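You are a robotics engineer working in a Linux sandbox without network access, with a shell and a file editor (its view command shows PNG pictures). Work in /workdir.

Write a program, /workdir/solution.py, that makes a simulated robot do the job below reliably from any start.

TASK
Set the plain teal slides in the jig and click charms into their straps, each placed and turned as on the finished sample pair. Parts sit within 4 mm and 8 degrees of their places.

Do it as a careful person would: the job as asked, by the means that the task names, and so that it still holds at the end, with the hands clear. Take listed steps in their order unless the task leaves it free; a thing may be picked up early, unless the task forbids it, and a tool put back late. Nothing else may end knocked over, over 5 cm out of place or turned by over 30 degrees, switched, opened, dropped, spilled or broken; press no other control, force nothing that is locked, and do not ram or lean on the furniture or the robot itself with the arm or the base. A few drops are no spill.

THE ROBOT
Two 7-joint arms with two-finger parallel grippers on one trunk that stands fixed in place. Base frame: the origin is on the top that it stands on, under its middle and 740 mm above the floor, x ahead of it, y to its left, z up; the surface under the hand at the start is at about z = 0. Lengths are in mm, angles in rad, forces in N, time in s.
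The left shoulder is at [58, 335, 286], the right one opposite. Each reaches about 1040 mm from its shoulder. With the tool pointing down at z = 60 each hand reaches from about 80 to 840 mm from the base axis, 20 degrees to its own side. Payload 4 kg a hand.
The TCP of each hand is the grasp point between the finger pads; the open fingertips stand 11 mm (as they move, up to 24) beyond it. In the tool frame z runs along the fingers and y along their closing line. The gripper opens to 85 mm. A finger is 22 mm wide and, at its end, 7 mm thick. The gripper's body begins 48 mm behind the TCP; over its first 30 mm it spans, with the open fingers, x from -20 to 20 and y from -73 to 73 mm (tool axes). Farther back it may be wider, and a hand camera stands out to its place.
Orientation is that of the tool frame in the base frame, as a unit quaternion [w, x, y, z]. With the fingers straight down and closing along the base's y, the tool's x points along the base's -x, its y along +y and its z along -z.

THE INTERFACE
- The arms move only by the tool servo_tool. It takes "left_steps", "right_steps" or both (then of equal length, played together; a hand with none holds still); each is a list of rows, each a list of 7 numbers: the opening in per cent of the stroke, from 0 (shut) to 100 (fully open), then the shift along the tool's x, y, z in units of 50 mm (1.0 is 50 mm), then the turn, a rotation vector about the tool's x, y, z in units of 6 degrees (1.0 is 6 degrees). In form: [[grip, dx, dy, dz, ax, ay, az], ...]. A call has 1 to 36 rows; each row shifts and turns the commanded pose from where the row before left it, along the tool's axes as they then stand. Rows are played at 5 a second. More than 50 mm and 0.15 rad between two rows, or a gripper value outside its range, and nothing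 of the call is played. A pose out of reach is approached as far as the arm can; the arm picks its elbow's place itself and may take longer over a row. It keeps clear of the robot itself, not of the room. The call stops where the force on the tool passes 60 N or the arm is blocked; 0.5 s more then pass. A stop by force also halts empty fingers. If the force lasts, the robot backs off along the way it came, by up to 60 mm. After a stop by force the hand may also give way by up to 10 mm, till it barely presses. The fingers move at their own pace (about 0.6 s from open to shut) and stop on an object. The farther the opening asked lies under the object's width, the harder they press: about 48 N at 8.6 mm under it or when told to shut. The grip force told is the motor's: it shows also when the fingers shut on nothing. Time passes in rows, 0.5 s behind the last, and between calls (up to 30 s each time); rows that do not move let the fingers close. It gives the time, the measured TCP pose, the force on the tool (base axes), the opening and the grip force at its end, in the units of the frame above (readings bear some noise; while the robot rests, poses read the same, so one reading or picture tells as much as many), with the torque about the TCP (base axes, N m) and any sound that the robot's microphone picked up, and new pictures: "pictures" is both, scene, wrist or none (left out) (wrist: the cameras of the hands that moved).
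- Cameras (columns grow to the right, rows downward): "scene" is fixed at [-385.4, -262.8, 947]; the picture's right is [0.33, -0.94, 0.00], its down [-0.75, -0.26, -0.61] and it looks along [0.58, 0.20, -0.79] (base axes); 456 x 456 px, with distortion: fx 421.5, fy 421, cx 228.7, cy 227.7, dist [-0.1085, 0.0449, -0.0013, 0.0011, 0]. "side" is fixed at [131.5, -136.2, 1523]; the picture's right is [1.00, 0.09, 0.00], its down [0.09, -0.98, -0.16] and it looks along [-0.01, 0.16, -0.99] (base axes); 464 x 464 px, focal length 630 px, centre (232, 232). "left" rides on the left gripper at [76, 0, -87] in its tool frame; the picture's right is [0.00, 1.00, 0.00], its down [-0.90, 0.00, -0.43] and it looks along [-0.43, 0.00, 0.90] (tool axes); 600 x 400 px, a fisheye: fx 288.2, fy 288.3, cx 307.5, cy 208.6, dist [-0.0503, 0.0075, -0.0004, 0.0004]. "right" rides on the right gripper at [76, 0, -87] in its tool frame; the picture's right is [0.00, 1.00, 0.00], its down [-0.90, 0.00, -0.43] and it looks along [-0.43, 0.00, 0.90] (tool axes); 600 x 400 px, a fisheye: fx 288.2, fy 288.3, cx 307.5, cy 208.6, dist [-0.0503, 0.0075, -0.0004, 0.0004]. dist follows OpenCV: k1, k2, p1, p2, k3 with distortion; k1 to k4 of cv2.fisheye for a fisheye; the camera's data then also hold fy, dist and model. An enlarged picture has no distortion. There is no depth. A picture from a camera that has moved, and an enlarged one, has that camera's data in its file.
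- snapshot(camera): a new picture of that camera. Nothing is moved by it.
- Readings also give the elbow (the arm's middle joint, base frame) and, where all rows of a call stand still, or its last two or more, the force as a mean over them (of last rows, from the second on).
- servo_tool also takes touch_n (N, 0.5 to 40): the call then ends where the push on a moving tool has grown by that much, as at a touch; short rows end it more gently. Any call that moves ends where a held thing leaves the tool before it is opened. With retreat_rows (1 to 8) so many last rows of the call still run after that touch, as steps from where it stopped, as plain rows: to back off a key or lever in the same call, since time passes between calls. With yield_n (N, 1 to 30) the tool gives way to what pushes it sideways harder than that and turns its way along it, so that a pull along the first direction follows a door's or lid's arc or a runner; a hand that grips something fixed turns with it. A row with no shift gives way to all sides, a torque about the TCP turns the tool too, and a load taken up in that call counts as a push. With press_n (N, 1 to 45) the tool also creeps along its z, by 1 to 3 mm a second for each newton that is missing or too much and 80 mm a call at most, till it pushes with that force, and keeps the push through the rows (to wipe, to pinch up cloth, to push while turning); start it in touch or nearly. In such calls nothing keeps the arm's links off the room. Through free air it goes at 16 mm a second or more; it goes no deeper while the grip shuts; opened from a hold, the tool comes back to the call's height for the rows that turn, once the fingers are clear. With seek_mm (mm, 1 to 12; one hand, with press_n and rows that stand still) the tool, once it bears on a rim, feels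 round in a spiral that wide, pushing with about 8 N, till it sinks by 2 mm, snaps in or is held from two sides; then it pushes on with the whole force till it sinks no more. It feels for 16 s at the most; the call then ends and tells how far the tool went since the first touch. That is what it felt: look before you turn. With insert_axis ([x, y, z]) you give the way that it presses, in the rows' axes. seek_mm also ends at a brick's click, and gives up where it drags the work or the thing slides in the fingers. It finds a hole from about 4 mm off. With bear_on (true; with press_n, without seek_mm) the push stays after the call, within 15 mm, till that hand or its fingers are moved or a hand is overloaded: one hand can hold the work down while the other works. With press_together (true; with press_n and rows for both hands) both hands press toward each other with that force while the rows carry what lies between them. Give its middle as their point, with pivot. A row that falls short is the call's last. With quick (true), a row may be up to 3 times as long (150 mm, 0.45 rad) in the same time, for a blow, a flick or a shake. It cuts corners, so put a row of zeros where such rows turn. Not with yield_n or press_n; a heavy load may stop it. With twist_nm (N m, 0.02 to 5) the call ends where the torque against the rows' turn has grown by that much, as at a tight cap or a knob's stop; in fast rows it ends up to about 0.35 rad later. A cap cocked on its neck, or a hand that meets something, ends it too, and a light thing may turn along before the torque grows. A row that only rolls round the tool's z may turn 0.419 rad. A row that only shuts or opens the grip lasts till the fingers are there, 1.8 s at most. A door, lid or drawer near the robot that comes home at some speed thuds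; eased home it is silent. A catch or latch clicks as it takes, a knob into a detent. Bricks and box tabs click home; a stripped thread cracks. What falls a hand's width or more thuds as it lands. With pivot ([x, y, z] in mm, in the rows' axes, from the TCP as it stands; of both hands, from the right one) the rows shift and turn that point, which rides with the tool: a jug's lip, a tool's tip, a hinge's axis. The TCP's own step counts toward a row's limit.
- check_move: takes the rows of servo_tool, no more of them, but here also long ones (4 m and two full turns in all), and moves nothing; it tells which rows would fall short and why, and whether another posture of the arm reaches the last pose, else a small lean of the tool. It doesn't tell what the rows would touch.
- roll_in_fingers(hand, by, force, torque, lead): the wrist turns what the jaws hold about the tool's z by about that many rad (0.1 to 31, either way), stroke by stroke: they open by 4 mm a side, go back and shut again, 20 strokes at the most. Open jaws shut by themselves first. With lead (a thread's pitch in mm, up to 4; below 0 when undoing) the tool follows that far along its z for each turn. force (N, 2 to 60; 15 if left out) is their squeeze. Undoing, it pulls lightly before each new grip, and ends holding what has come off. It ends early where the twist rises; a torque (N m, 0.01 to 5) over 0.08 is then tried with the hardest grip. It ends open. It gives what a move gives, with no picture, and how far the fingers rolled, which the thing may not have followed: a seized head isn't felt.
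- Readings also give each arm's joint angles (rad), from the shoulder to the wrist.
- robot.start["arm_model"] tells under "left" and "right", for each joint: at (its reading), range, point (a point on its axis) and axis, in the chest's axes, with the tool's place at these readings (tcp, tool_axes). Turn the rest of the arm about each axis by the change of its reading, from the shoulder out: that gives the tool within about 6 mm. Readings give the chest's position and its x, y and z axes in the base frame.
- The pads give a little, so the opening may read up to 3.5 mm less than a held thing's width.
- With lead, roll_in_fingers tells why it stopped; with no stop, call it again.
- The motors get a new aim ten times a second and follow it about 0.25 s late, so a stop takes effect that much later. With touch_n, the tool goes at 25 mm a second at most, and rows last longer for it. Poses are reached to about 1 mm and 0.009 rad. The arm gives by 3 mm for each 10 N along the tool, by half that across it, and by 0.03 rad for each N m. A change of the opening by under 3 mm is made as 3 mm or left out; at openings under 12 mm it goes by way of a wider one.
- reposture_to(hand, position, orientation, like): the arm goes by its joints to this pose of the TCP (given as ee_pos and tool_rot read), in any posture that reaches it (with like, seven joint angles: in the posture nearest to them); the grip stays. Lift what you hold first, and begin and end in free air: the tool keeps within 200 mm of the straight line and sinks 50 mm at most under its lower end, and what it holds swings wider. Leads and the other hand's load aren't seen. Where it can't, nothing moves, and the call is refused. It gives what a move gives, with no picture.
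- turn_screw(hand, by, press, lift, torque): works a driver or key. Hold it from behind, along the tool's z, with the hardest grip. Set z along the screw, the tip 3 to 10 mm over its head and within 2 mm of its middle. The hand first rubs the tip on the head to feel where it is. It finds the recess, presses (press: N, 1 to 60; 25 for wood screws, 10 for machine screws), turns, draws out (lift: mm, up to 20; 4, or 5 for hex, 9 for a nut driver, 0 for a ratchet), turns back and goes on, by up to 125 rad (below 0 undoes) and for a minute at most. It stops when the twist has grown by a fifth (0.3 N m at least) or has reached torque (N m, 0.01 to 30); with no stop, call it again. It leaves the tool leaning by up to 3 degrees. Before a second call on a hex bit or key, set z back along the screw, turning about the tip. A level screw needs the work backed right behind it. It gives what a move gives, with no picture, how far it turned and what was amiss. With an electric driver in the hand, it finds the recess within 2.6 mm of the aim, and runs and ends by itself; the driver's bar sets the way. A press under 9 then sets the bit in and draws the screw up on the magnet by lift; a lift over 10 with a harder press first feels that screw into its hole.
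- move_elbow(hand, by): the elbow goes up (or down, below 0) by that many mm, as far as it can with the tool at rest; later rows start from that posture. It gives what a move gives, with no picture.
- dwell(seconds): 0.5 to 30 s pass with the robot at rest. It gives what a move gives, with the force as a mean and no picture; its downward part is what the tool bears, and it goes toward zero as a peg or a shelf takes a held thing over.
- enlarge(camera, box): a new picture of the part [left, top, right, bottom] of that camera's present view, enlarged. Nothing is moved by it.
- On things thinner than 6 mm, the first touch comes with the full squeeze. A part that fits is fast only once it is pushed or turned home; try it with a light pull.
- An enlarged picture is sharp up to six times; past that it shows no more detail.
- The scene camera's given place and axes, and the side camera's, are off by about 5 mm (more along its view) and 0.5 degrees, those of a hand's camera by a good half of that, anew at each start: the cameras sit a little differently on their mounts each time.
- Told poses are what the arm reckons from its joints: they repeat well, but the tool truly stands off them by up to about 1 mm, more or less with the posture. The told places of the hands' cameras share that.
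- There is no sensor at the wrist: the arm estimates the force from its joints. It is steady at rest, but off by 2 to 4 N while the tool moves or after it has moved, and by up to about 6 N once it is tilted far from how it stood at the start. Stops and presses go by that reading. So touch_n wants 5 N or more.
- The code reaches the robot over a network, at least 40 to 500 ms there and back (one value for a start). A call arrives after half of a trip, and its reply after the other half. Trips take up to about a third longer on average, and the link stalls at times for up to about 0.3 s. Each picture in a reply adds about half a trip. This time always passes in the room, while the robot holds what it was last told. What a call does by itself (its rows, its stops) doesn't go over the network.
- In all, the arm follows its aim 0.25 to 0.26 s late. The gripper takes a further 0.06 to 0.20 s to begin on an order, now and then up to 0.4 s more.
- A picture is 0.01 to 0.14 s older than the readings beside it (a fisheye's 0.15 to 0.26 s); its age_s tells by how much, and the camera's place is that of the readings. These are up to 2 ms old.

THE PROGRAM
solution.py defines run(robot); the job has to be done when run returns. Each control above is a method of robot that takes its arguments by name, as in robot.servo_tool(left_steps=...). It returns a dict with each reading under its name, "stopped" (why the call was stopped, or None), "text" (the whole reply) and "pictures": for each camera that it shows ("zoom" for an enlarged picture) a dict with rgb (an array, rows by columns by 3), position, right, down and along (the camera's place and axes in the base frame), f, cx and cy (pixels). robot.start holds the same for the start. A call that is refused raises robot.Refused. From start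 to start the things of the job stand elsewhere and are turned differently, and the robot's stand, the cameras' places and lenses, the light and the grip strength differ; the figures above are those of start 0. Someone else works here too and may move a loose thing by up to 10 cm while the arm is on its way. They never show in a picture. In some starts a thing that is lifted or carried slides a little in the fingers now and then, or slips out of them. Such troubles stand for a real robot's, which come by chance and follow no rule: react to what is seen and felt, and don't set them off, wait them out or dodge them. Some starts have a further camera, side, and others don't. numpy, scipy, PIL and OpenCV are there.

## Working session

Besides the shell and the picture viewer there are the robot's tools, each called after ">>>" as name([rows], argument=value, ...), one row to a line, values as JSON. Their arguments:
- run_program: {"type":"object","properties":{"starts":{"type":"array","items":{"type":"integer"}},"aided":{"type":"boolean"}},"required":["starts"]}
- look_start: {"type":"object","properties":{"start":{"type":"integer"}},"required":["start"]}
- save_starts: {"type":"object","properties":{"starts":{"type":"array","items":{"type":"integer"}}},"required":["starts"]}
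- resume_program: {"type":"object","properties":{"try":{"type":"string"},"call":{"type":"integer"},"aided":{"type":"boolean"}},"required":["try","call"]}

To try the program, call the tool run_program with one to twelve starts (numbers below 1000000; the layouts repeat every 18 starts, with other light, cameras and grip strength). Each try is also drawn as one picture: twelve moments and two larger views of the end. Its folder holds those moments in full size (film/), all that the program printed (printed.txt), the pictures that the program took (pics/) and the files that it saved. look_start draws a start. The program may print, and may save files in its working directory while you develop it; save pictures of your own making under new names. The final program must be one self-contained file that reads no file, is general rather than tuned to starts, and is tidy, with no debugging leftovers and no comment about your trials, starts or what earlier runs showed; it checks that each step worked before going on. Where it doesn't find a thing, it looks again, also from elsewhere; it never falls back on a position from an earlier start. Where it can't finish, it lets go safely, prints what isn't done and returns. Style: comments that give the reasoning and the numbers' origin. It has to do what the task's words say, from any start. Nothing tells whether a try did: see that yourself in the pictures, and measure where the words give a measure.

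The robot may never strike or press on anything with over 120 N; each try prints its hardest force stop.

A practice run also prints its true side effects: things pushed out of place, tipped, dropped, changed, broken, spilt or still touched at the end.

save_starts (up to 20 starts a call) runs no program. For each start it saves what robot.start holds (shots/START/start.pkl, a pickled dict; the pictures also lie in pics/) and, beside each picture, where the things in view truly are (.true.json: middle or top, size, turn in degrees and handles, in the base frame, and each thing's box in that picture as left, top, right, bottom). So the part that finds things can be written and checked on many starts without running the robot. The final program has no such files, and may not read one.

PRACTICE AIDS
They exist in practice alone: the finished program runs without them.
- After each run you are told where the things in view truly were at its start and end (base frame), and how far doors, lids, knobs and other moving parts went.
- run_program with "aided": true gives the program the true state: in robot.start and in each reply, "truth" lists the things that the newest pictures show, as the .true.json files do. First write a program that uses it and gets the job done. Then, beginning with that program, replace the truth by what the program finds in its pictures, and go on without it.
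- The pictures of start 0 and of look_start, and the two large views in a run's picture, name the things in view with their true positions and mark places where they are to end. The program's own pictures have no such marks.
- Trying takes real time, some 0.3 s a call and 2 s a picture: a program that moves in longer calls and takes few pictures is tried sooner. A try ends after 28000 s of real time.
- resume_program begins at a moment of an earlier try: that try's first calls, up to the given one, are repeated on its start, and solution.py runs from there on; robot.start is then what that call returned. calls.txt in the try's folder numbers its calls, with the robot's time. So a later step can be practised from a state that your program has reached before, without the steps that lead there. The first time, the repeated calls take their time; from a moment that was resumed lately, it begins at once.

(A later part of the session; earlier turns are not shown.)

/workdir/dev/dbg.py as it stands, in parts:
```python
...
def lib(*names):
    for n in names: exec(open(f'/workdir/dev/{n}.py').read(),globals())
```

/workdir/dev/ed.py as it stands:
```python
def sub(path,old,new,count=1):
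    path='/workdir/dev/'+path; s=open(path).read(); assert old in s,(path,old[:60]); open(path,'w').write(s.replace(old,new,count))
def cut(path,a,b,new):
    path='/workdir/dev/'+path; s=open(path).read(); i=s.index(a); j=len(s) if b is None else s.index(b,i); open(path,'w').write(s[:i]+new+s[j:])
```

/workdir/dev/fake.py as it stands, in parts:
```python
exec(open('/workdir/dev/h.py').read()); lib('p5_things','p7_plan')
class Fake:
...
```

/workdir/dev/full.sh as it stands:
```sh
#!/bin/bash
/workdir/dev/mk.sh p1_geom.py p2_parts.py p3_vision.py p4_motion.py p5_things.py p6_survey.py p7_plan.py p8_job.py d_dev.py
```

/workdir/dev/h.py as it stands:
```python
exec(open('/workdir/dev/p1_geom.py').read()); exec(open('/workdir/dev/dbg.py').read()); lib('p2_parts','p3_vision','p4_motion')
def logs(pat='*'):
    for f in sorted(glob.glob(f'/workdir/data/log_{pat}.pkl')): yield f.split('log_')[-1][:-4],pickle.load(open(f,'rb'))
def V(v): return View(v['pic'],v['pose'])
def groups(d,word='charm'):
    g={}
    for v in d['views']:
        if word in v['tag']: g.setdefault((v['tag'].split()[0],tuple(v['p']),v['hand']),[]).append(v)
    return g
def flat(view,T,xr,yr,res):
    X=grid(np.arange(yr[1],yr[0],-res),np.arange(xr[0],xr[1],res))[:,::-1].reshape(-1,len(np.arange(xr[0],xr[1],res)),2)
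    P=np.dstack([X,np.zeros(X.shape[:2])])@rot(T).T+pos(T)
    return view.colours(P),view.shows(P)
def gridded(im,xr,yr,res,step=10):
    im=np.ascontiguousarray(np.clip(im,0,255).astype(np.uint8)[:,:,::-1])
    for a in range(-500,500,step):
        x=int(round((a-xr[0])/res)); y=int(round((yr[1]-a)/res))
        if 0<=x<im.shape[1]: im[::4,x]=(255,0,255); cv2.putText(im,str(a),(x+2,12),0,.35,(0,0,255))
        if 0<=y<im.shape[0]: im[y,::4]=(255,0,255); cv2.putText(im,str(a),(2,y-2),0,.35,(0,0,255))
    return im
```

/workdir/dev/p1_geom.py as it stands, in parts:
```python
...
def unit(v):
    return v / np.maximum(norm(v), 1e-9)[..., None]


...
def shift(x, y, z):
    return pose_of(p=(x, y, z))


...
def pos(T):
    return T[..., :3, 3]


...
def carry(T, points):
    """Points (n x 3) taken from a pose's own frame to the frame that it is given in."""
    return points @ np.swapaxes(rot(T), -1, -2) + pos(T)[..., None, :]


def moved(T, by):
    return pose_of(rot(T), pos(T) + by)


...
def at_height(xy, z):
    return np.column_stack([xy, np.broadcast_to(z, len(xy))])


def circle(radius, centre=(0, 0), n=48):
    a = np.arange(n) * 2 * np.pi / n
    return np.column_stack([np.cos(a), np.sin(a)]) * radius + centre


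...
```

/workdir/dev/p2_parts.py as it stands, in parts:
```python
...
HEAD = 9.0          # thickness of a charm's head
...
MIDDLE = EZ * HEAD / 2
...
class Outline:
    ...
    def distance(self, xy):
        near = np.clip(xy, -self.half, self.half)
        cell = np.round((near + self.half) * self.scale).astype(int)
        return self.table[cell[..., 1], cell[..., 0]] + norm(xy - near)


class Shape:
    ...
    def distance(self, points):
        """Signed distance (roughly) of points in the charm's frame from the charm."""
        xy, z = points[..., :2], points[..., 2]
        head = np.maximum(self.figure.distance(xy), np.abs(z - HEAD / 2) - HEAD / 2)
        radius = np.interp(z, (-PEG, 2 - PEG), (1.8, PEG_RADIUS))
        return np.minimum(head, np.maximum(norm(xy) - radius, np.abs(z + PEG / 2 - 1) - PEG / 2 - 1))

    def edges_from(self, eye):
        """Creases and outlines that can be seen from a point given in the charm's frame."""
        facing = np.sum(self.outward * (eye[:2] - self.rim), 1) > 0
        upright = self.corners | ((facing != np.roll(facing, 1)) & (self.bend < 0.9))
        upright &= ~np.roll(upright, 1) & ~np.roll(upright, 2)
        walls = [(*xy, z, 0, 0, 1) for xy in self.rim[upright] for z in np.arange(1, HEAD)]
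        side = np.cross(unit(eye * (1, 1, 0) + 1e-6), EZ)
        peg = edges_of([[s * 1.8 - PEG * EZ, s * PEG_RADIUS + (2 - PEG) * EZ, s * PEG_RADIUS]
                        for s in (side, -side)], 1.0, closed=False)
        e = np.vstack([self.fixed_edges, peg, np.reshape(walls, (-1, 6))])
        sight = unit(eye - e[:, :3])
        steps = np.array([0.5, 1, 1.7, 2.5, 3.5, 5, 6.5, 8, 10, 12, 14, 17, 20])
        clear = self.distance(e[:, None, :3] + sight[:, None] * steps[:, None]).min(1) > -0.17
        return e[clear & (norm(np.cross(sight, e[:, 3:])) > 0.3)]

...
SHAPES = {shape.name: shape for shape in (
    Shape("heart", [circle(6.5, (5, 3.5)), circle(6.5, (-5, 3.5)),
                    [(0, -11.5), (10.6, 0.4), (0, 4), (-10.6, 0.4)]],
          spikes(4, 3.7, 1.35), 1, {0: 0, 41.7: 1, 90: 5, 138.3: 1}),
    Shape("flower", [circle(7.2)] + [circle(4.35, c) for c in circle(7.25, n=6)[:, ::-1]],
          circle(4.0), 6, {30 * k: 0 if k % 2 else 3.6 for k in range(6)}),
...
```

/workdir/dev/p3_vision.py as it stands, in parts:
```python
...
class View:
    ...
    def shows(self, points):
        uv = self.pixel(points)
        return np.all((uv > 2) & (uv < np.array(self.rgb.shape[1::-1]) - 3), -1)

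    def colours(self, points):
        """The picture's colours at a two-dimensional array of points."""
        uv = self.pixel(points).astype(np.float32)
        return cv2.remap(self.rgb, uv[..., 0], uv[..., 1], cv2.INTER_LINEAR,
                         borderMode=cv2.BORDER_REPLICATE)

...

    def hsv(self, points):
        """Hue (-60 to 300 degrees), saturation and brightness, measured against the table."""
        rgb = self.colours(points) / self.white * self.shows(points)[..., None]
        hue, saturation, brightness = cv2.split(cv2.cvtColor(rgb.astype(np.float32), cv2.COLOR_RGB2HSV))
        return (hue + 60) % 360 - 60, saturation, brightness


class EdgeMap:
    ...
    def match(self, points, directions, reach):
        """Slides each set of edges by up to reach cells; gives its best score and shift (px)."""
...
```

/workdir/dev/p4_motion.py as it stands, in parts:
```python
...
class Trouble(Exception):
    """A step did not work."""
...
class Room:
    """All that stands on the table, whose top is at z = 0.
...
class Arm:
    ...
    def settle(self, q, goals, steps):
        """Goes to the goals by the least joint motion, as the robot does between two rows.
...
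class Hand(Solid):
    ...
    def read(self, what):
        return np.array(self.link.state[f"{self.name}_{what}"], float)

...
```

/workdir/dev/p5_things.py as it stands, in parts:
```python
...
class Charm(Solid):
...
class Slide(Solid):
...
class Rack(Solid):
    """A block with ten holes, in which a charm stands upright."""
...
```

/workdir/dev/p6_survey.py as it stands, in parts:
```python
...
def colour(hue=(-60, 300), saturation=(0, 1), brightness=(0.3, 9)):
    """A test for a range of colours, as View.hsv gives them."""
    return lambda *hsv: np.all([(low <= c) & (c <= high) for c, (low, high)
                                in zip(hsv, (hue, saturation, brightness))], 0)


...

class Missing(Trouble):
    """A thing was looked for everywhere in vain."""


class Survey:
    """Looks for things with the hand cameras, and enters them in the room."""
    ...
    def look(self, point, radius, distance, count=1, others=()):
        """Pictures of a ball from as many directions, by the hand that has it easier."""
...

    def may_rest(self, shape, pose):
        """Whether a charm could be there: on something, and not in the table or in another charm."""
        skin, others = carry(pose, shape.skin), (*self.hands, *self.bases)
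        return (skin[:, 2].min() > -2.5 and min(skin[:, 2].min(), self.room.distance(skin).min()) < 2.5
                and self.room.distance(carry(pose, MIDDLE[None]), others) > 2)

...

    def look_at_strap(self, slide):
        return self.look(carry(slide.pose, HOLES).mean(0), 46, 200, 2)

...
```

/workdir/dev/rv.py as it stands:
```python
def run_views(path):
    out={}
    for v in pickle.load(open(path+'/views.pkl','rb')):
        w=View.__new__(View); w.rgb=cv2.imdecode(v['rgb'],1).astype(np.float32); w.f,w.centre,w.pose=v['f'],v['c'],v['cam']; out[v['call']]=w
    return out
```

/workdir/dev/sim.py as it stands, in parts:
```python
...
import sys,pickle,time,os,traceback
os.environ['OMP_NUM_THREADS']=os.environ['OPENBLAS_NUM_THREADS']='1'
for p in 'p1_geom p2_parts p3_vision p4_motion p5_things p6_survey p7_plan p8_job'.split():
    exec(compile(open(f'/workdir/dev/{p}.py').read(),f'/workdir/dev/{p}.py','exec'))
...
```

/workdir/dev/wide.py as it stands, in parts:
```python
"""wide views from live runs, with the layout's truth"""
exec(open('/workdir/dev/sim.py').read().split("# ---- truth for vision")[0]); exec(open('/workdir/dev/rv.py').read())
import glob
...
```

```bash
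cd /workdir && cat > /tmp/e2.py <<'E'
exec(open('/workdir/dev/ed.py').read())
sub('p3_vision.py','''    def hsv(self, points):
        """Hue (-60 to 300 degrees), saturation and brightness, measured against the table."""
        rgb = self.colours(points) / self.white * self.shows(points)[..., None]
''','''    def hsv(self, points, white=None):
        """Hue (-60 to 300 degrees), saturation and brightness; by default against the table."""
        rgb = self.colours(points) / (white or self.white) * self.shows(points)[..., None]
''')
cut('p6_survey.py','''    def may_rest(self, shape, pose):''','''    def look_at_strap(self, slide):''','''    def settle(self, shape, pose, views):
        """Moves a charm along the views until it rests on something; None if it can't be there.

        Two views tell its distance to about 2.5 mm.  The table's height is known to 0.5 mm, and
        the other things to 1.5 mm; a peg may be in one of their holes.
        """
        steps = np.arange(-5, 5.1, 0.5)
        poses = moved(pose, np.outer(steps, unit(sum(view.eye - pos(pose) for view in views))))
        skin = carry(poses, shape.skin)
        table, things = skin[..., 2].min(1) / 0.5, self.room.distance(skin, self.hands) / 1.5
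        sunk = np.minimum(table, things[:, shape.skin[:, 2] >= 0].min(1)).clip(max=0)
        afloat = np.minimum(table, things.min(1)).clip(min=0)
        cost = sunk ** 2 + afloat ** 2 + (steps / 2.5) ** 2
        return poses[np.argmin(cost)] if cost.min() < 6 else None

    def charm_at(self, shape, point):
        """Two close views give a charm's pose; colour puts its middle up to 12 mm off."""
        views, best, least = self.look(point, 32, 225, 2), None, 0.55      # chance gives up to 0.5
        for centre in point + at_height([(0, 0), *circle(9, n=5)], 0):
            for pose, share in search_charm(shape, views, centre):
                if share > least and all(coloured(shape, pose, view) for view in views):
                    if (pose := self.settle(shape, pose, views)) is not None:
                        best, least = pose, share
            if least > 0.75:
                break
        note("charm", shape.name, point, round(least, 2), *(() if best is None else (pos(best), best[:3, 2])))
        if best is None:
            raise Trouble(f"no {shape.name} there")
        return self.room.add(Charm(shape, best))

''')
sub('p6_survey.py','''class Missing(Trouble):''','''# A close view may show no table to measure colours against, so these ranges allow for a cast.
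BODIES = {"heart": colour((-18, 10), (0.45, 1), (0, 1)), "flower": colour(saturation=(0, 0.4), brightness=(0, 1)),
          "star": colour((33, 64), (0.45, 1), (0, 1)), "fish": colour((10, 33), (0.45, 1), (0, 1))}
EYE = colour((20, 62), (0.4, 1), (0, 1))


def coloured(shape, pose, view):
    """Whether a view shows a charm's colour inside its outline, and a flower's eye on its face."""
    def share(test, points):
        return test(*view.hsv(carry(pose, points)[None], white=255)).mean()

    facing = unit(view.eye - pos(pose)) @ pose[:3, 2] > 0.3
    if shape.name == "flower" and facing and share(EYE, shape.face(0.2)) < 0.5:
        return False
    return share(BODIES[shape.name], shape.face(0.75) - MIDDLE) > 0.5


class Missing(Trouble):''')
sub('p2_parts.py','''    def edges_from(self, eye):''','''    def face(self, scale):
        """Points on the face: its outline, shrunk."""
        return at_height(scale * self.rim[::8], HEAD)

    def edges_from(self, eye):''')
E
python /tmp/e2.py; cat > /tmp/t3.py <<'E'
import os; os.environ['OMP_NUM_THREADS']=os.environ['OPENBLAS_NUM_THREADS']='1'
exec(open('/workdir/dev/h.py').read()); exec(open('/workdir/dev/rv.py').read()); lib('p5_things','p6_survey')
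import re
JJ={0:(310,45),7:(310,245),2:(310,145),5:(260,-105),12:(260,-155),14:(310,-55)}
def note(*a): pass
for s in map(int,sys.argv[1:]):
    vs=run_views(f'runs/019_start{s}'); calls=sorted(vs); P=shift(*JJ[s],0)
    for l in open(f'runs/019_start{s}/printed.txt'):
        m=re.match(r'\s*(\d+)\s+\d+ charm (\w+) \[(.*?)\] ([\d.]+)(.*)',l)
        if not m: continue
        c=int(m[1]); sh=SHAPES[m[2]]; p=np.array(m[3].split(),float); share=float(m[4])
        i=calls.index(c); pair=[vs[calls[i-1]],vs[c]]
        room=Room(); room.add(Jig(P)); room.add(Rack(P@shift(5,-205,0)))
        if c>300:
            for sd in (1,-1): room.add(Slide(P@shift(0,53*sd,9),sd))
        sv=Survey(room,[]); sv.look=lambda *a:pair
        seen=[]
        def sc(*a,_f=search_charm): r=_f(*a); seen.extend(r); return r
        old=search_charm; search_charm=sc
        try: ch=sv.charm_at(sh,p); 
        except Trouble: ch=None
        search_charm=old
        pose,b=max(seen,key=lambda f:f[1])
        col=[np.round([np.median(x) for x in v.hsv(carry(pose,sh.face(.75)-MIDDLE)[None],255)],2).tolist() for v in pair]
        st=sv.settle(sh,pose,pair)
        print(s,c,m[2],'old',share,'best',round(b,2),'OK' if ch else '--',[bool(coloured(sh,pose,v)) for v in pair],'step',None if st is None else round(float((pos(st)-pos(pose))[2]),1),pos(pose).round(),[[round(x,2) for x in cc] for cc in col],flush=True)
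E
(python /tmp/t3.py 0 7 2 > /tmp/o1.txt 2>&1 &  python /tmp/t3.py 5 12 14 > /tmp/o2.txt 2>&1; wait); cat /tmp/o1.txt /tmp/o2.txt
```

```text
0 61 heart old 0.93 best 0.92 OK [True, True] step 0.5 [ 291. -288.    7.] [[1.96, 0.75, 0.55], [1.8, 0.76, 0.53]]
0 68 heart old 0.84 best 0.84 OK [True, True] step 0.0 [154. -51.  10.] [[2.11, 0.72, 0.69], [2.31, 0.74, 0.64]]
0 74 flower old 0.78 best 0.79 OK [True, True] step 0.5 [351. -89.   8.] [[31.58, 0.09, 0.79], [35.45, 0.12, 0.7]]
0 80 flower old 0.94 best 0.94 OK [True, True] step 0.5 [456. -94.   8.] [[31.58, 0.09, 0.81], [35.45, 0.11, 0.75]]
0 86 star old 0.95 best 0.96 OK [True, True] step 0.9 [ 247. -239.    7.] [[45.26, 0.76, 0.89], [44.9, 0.77, 0.79]]
0 97 star old 0.97 best 0.98 OK [True, True] step 1.0 [  67. -211.    7.] [[46.12, 0.73, 0.73], [44.88, 0.8, 0.62]]
0 105 fish old 0.82 best 0.82 OK [True, True] step -0.5 [ 164. -286.    7.] [[21.72, 0.79, 0.8], [21.15, 0.76, 0.77]]
0 111 fish old 0.93 best 0.92 OK [True, True] step 1.4 [191. -91.   6.] [[21.3, 0.77, 0.72], [20.72, 0.79, 0.65]]
0 365 fish old 0.96 best 0.96 OK [True, True] step -0.5 [ 260. -328.    8.] [[21.18, 0.75, 0.75], [20.38, 0.76, 0.74]]
0 389 fish old 0.9 best 0.91 OK [True, True] step 0.5 [266. 152.  16.] [[21.39, 0.79, 0.67], [22.35, 0.8, 0.67]]
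0 414 fish old 0.89 best 0.9 OK [True, True] step 1.0 [289. 270.   6.] [[20.89, 0.76, 0.74], [20.15, 0.79, 0.62]]
0 438 fish old 0.81 best 0.8 OK [True, True] step 1.5 [302. 219.  10.] [[22.17, 0.79, 0.77], [21.96, 0.78, 0.64]]
0 463 fish old 0.92 best 0.9 OK [True, True] step 0.5 [241. -51.  17.] [[21.49, 0.79, 0.78], [20.83, 0.81, 0.68]]
0 488 fish old 0.9 best 0.91 OK [True, True] step 0.0 [323. 271.   8.] [[21.61, 0.8, 0.68], [21.08, 0.79, 0.64]]
0 518 fish old 0.9 best 0.9 OK [True, True] step 1.0 [523. 252.   9.] [[21.11, 0.77, 0.7], [21.43, 0.8, 0.62]]
0 586 fish old 0.92 best 0.93 OK [True, True] step 1.0 [ 202. -331.    6.] [[21.6, 0.79, 0.71], [21.55, 0.78, 0.7]]
0 610 fish old 0.98 best 0.98 OK [True, True] step -0.5 [ 231. -329.    8.] [[21.48, 0.79, 0.72], [21.0, 0.78, 0.73]]
0 647 fish old 0.83 best 0.84 OK [True, True] step 0.0 [ 503. -131.   12.] [[21.4, 0.79, 0.72], [20.59, 0.81, 0.68]]
0 695 fish old 0.84 best 0.87 OK [True, True] step 1.0 [322. 271.   7.] [[20.89, 0.72, 0.73], [21.89, 0.78, 0.71]]
0 728 fish old 0.79 best 0.78 OK [True, True] step 1.0 [320. 271.   7.] [[21.37, 0.74, 0.83], [20.89, 0.74, 0.72]]
7 70 heart old 0.91 best 0.88 OK [True, True] step 1.0 [ 88. 189.   6.] [[2.47, 0.76, 0.75], [2.44, 0.77, 0.62]]
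7 78 heart old 0.76 best 0.75 OK [True, True] step 0.5 [443. 125.   7.] [[2.39, 0.72, 0.81], [2.81, 0.65, 0.9]]
7 84 flower old 0.62 best 0.61 -- [False, False] step -3.7 [447. 132.  15.] [[2.54, 0.74, 0.6], [2.43, 0.72, 0.97]]
7 90 flower old 0.35 best 0.44 -- [True, True] step 4.3 [445. 142.   7.] [[33.53, 0.19, 0.73], [31.5, 0.2, 0.78]]
7 96 flower old 0.73 best 0.7 OK [True, True] step 0.0 [148. 220.  10.] [[0.0, 0.0, 1.0], [35.51, 0.01, 1.0]]
7 102 star old 0.8 best 0.8 OK [True, True] step 2.4 [131. 237.   6.] [[51.89, 0.66, 0.99], [57.5, 0.67, 1.0]]
7 108 star old 0.98 best 0.97 OK [True, True] step 1.0 [ 359. -114.    7.] [[44.42, 0.78, 0.97], [59.68, 0.73, 1.0]]
7 114 fish old 0.98 best 0.98 OK [True, True] step -0.5 [349. -67.   8.] [[25.89, 0.76, 0.99], [23.66, 0.75, 0.99]]
7 122 fish old 0.85 best 0.84 OK [True, True] step 1.0 [ 21. 163.   6.] [[21.62, 0.81, 0.91], [20.38, 0.81, 0.78]]
7 238 flower old 0.36 best 0.39 -- [True, True] step -0.5 [441. 137.  11.] [[33.1, 0.21, 0.53], [31.11, 0.23, 0.43]]
7 247 flower old 0.31 best 0.35 -- [False, False] step None [424. 355.   4.] [[33.66, 0.47, 0.68], [34.19, 0.46, 0.74]]
7 256 flower old 0.76 best 0.77 OK [True, True] step -0.5 [122.  14.  10.] [[60.0, 0.04, 1.0], [0.0, 0.0, 1.0]]
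7 308 flower old 0.89 best 0.89 OK [True, True] step -0.5 [405.  34.  23.] [[34.55, 0.14, 0.92], [45.6, 0.1, 0.99]]
7 337 flower old 0.94 best 0.93 OK [True, True] step 0.5 [313. 112.  10.] [[42.05, 0.06, 1.0], [35.34, 0.16, 0.73]]
7 360 flower old 0.75 best 0.74 OK [True, True] step -1.4 [ 257. -150.   13.] [[0.0, 0.0, 1.0], [44.53, 0.06, 1.0]]
7 493 fish old 0.94 best 0.93 OK [True, True] step 0.5 [ 295. -119.    7.] [[21.0, 0.81, 0.8], [20.48, 0.79, 0.83]]
2 76 heart old 0.98 best 0.97 OK [True, True] step 0.5 [269.  15.   8.] [[1.15, 0.66, 0.61], [1.14, 0.58, 0.71]]
2 83 heart old 0.96 best 0.96 OK [True, True] step 0.0 [ 190. -141.   10.] [[1.18, 0.71, 0.5], [1.05, 0.72, 0.62]]
2 89 flower old 0.98 best 0.98 OK [True, True] step 1.0 [430.   7.   7.] [[100.0, 0.04, 0.66], [100.0, 0.04, 0.87]]
2 95 flower old 0.95 best 0.94 OK [True, True] step 2.4 [ 84. -43.   6.] [[100.0, 0.04, 0.66], [100.0, 0.04, 0.67]]
2 101 star old 1.0 best 0.99 OK [True, True] step 1.0 [ 339. -212.    7.] [[48.91, 0.76, 0.57], [49.55, 0.75, 0.75]]
2 107 star old 0.98 best 0.98 OK [True, True] step 1.0 [152. 130.   7.] [[49.02, 0.69, 0.86], [49.02, 0.7, 0.85]]
2 115 fish old 1.0 best 0.99 OK [True, True] step 1.0 [ 358. -150.    7.] [[21.99, 0.8, 0.8], [21.91, 0.77, 0.71]]
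2 121 fish old 0.94 best 0.91 OK [True, True] step 0.5 [378.   7.  11.] [[22.54, 0.82, 0.66], [22.02, 0.8, 0.61]]
2 397 fish old 0.96 best 0.93 OK [True, True] step 0.5 [ 295. -206.    6.] [[21.65, 0.79, 0.64], [21.66, 0.8, 0.61]]
2 464 fish old 0.86 best 0.86 OK [True, True] step None [599. 301.  -0.] [[22.14, 0.76, 0.47], [22.0, 0.76, 0.45]]
5 85 heart old 0.9 best 0.88 OK [True, True] step -0.5 [ 220. -428.    8.] [[3.2, 0.75, 0.46], [3.1, 0.77, 0.39]]
5 91 heart old 0.42 best 0.51 -- [True, True] step None [ 634. -212.   -4.] [[2.35, 0.61, 0.33], [1.05, 0.6, 0.37]]
5 99 heart old 0.96 best 0.97 OK [True, True] step 0.5 [ 113. -135.   10.] [[3.04, 0.74, 0.63], [3.03, 0.71, 0.54]]
5 105 flower old 0.95 best 0.95 OK [True, True] step 0.5 [ 106. -215.    7.] [[54.0, 0.11, 0.73], [49.41, 0.14, 0.5]]
5 113 flower old 0.29 best 0.32 -- [True, True] step None [ 502. -355.   33.] [[50.0, 0.14, 0.51], [56.0, 0.16, 0.36]]
5 119 flower old 0.33 best 0.34 -- [True, False] step 3.8 [ 564. -254.    8.] [[63.75, 0.11, 0.56], [63.75, 0.11, 0.53]]
5 126 flower old 0.87 best 0.86 OK [True, True] step -0.5 [ 201. -244.   12.] [[60.0, 0.09, 0.61], [60.0, 0.08, 0.7]]
5 132 star old 0.93 best 0.93 OK [True, True] step 0.0 [ 397. -208.    7.] [[48.74, 0.82, 0.61], [47.59, 0.81, 0.57]]
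5 140 star old 1.0 best 1.0 OK [True, True] step 0.0 [ 329. -462.    9.] [[48.36, 0.79, 0.63], [47.37, 0.78, 0.55]]
5 146 fish old 0.91 best 0.88 OK [True, True] step -1.0 [ 306. -396.    8.] [[22.15, 0.79, 0.53], [22.21, 0.8, 0.65]]
5 152 fish old 0.8 best 0.79 OK [True, True] step 1.0 [ 443. -315.    6.] [[22.27, 0.81, 0.61], [22.11, 0.82, 0.46]]
5 312 flower old 0.74 best 0.75 OK [True, True] step -0.5 [290. 123.  12.] [[50.0, 0.12, 0.6], [54.0, 0.13, 0.56]]
5 339 flower old 0.94 best 0.94 OK [True, True] step 0.0 [ 335. -304.   24.] [[60.0, 0.08, 0.65], [60.0, 0.08, 0.72]]
5 482 fish old 0.9 best 0.91 OK [True, True] step 0.0 [ 275. -173.   70.] [[22.88, 0.76, 0.67], [22.81, 0.82, 0.57]]
12 55 heart old 0.69 best 0.67 OK [True, True] step 0.5 [ 230. -478.    9.] [[1.88, 0.77, 0.53], [2.31, 0.74, 0.55]]
12 63 heart old 0.93 best 0.91 OK [True, True] step -0.5 [  15. -249.    8.] [[2.16, 0.74, 0.63], [2.38, 0.75, 0.6]]
12 70 flower old 0.75 best 0.93 OK [True, True] step 2.9 [ 234. -288.    5.] [[40.91, 0.1, 0.87], [40.91, 0.1, 0.85]]
12 78 flower old 0.76 best 0.77 OK [True, True] step 0.0 [ 438. -351.    8.] [[31.11, 0.13, 0.82], [31.11, 0.13, 0.8]]
12 86 star old 0.99 best 0.99 OK [True, True] step 1.0 [  77. -191.    7.] [[44.9, 0.72, 0.8], [44.7, 0.69, 0.9]]
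12 97 star old 0.72 best 0.72 OK [True, True] step -0.4 [  56. -437.    9.] [[43.13, 0.72, 0.86], [44.07, 0.75, 0.86]]
12 103 fish old 0.96 best 0.96 OK [True, True] step 0.5 [ 454. -476.    7.] [[20.62, 0.81, 0.72], [20.38, 0.8, 0.66]]
12 111 fish old 0.98 best 0.98 OK [True, True] step 0.5 [ 121. -121.    7.] [[20.78, 0.81, 0.77], [21.04, 0.8, 0.71]]
12 280 heart old 0.65 best 0.63 OK [True, True] step 0.0 [291.  62.   7.] [[2.13, 0.76, 0.6], [2.23, 0.74, 0.43]]
12 352 flower old 0.91 best 0.92 OK [True, True] step 1.5 [ 230. -286.    6.] [[33.6, 0.13, 0.77], [32.31, 0.14, 0.71]]
12 377 flower old 0.93 best 0.92 OK [True, True] step -0.5 [313.  59.  11.] [[37.14, 0.1, 0.78], [39.79, 0.12, 0.61]]
12 483 star old 0.74 best 0.74 OK [True, True] step 0.0 [319.  61.   9.] [[43.94, 0.78, 0.66], [42.99, 0.72, 0.8]]
14 54 heart old 0.9 best 0.89 OK [True, True] step -0.5 [ 504. -258.    8.] [[2.31, 0.76, 0.53], [2.58, 0.75, 0.48]]
14 62 heart old 0.45 best 0.83 OK [True, True] step 2.9 [ 124. -117.    7.] [[2.16, 0.76, 0.61], [3.01, 0.73, 0.57]]
14 70 heart old 0.24 best 0.37 -- [True, True] step None [ 685. -161.   -5.] [[0.88, 0.59, 0.45], [1.16, 0.6, 0.35]]
14 82 heart old 0.19 best 0.84 OK [True, True] step -0.5 [ 505. -258.    8.] [[2.28, 0.75, 0.58], [2.11, 0.76, 0.51]]
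14 94 heart old 0.18 best 0.6 OK [True, True] step 1.0 [ 505. -258.    6.] [[2.16, 0.75, 0.58], [2.16, 0.75, 0.56]]
14 108 heart old 0.32 best 0.51 -- [True, True] step None [ 685. -162.   -4.] [[0.92, 0.6, 0.42], [1.16, 0.61, 0.34]]
14 121 heart old 0.26 best 0.31 -- [True, True] step -4.4 [ 374. -657.   19.] [[4.29, 0.69, 0.41], [3.86, 0.7, 0.53]]
14 136 heart old 0.82 best 0.82 OK [True, True] step 0.5 [ 124. -117.   10.] [[2.86, 0.76, 0.55], [2.92, 0.76, 0.44]]
14 145 flower old 0.46 best 0.69 OK [True, True] step 2.4 [ 193. -359.    5.] [[45.42, 0.12, 0.72], [45.0, 0.11, 0.71]]
14 151 flower old 0.39 best 0.66 OK [True, True] step 2.9 [ 70. -63.   5.] [[45.0, 0.11, 0.72], [45.0, 0.11, 0.75]]
14 157 flower old 0.17 best 0.2 -- [True, False] step 1.9 [339. 327.   9.] [[66.0, 0.14, 0.28], [62.79, 0.14, 0.34]]
14 163 flower old 0.26 best 0.28 -- [False, True] step None [424.  -8.  -4.] [[37.71, 0.43, 0.48], [42.5, 0.15, 0.62]]
14 169 flower old 0.5 best 0.49 -- [True, True] step -0.5 [ 332. -193.   22.] [[43.64, 0.16, 0.45], [50.0, 0.15, 0.32]]
14 177 flower old 0.22 best 0.26 -- [True, False] step None [ 419. -117.    4.] [[40.91, 0.15, 0.62], [35.99, 0.45, 0.33]]
14 183 flower old 0.27 best 0.26 -- [True, False] step 0.5 [ 432. -116.   19.] [[50.0, 0.13, 0.38], [36.33, 0.43, 0.41]]
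14 191 flower old 0.44 best 0.46 -- [True, True] step 2.5 [ 379. -613.    8.] [[38.82, 0.13, 0.52], [44.0, 0.12, 0.47]]
14 197 flower old 0.24 best 0.28 -- [False, True] step None [ 329. -660.   14.] [[41.61, 0.12, 0.81], [42.5, 0.13, 0.73]]
14 204 flower old 0.32 best 0.33 -- [False, False] step -0.4 [ 67. -57.   9.] [[42.07, 0.1, 0.62], [44.0, 0.11, 0.56]]
14 211 flower old 0.71 best 0.72 OK [True, True] step 0.0 [ 193. -360.    8.] [[41.05, 0.1, 0.75], [41.05, 0.1, 0.77]]
14 217 star old 0.97 best 0.97 OK [True, True] step 0.0 [ 380. -357.    9.] [[45.91, 0.76, 0.78], [46.12, 0.77, 0.75]]
14 223 star old 0.99 best 0.98 OK [True, True] step -0.9 [ 124. -259.   10.] [[45.44, 0.7, 0.76], [45.65, 0.78, 0.75]]
14 229 fish old 0.83 best 0.8 OK [True, True] step 0.0 [ 315. -193.   10.] [[20.45, 0.78, 0.51], [19.75, 0.73, 0.6]]
14 235 fish old 0.82 best 0.8 OK [True, True] step -1.0 [ 395. -190.    8.] [[20.78, 0.78, 0.66], [21.32, 0.8, 0.62]]
14 363 heart old 0.96 best 0.96 OK [True, True] step -0.5 [323. 138.   8.] [[2.05, 0.74, 0.69], [2.25, 0.74, 0.43]]
14 432 heart old 0.77 best 0.76 OK [True, True] step 1.0 [383. 186.   6.] [[2.75, 0.75, 0.56], [2.96, 0.74, 0.54]]
14 460 heart old 0.76 best 0.75 OK [True, True] step 1.0 [351. 151.   7.] [[2.56, 0.74, 0.52], [2.34, 0.74, 0.55]]
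14 491 heart old 0.9 best 0.89 OK [True, True] step 0.0 [350. 156.   7.] [[2.16, 0.75, 0.65], [2.33, 0.75, 0.54]]
14 573 flower old 0.67 best 0.67 OK [True, True] step 1.0 [ 70. -63.   7.] [[45.0, 0.11, 0.68], [47.14, 0.11, 0.77]]
14 628 star old 0.84 best 0.88 OK [True, True] step 0.0 [348. 151.   8.] [[46.45, 0.75, 0.81], [45.45, 0.79, 0.65]]
14 717 fish old 0.83 best 0.83 OK [True, True] step 1.0 [360. 248.   6.] [[21.9, 0.81, 0.69], [22.18, 0.85, 0.54]]
14 739 fish old 0.92 best 0.9 OK [True, True] step 0.5 [367. 245.   7.] [[22.07, 0.82, 0.68], [21.73, 0.84, 0.49]]
14 803 fish old 0.98 best 0.97 OK [True, True] step 0.5 [349. 180.   7.] [[21.82, 0.8, 0.62], [21.65, 0.79, 0.65]]
14 826 fish old 0.88 best 0.89 OK [True, True] step -0.5 [353. 190.   8.] [[21.69, 0.79, 0.69], [21.99, 0.78, 0.64]]
```

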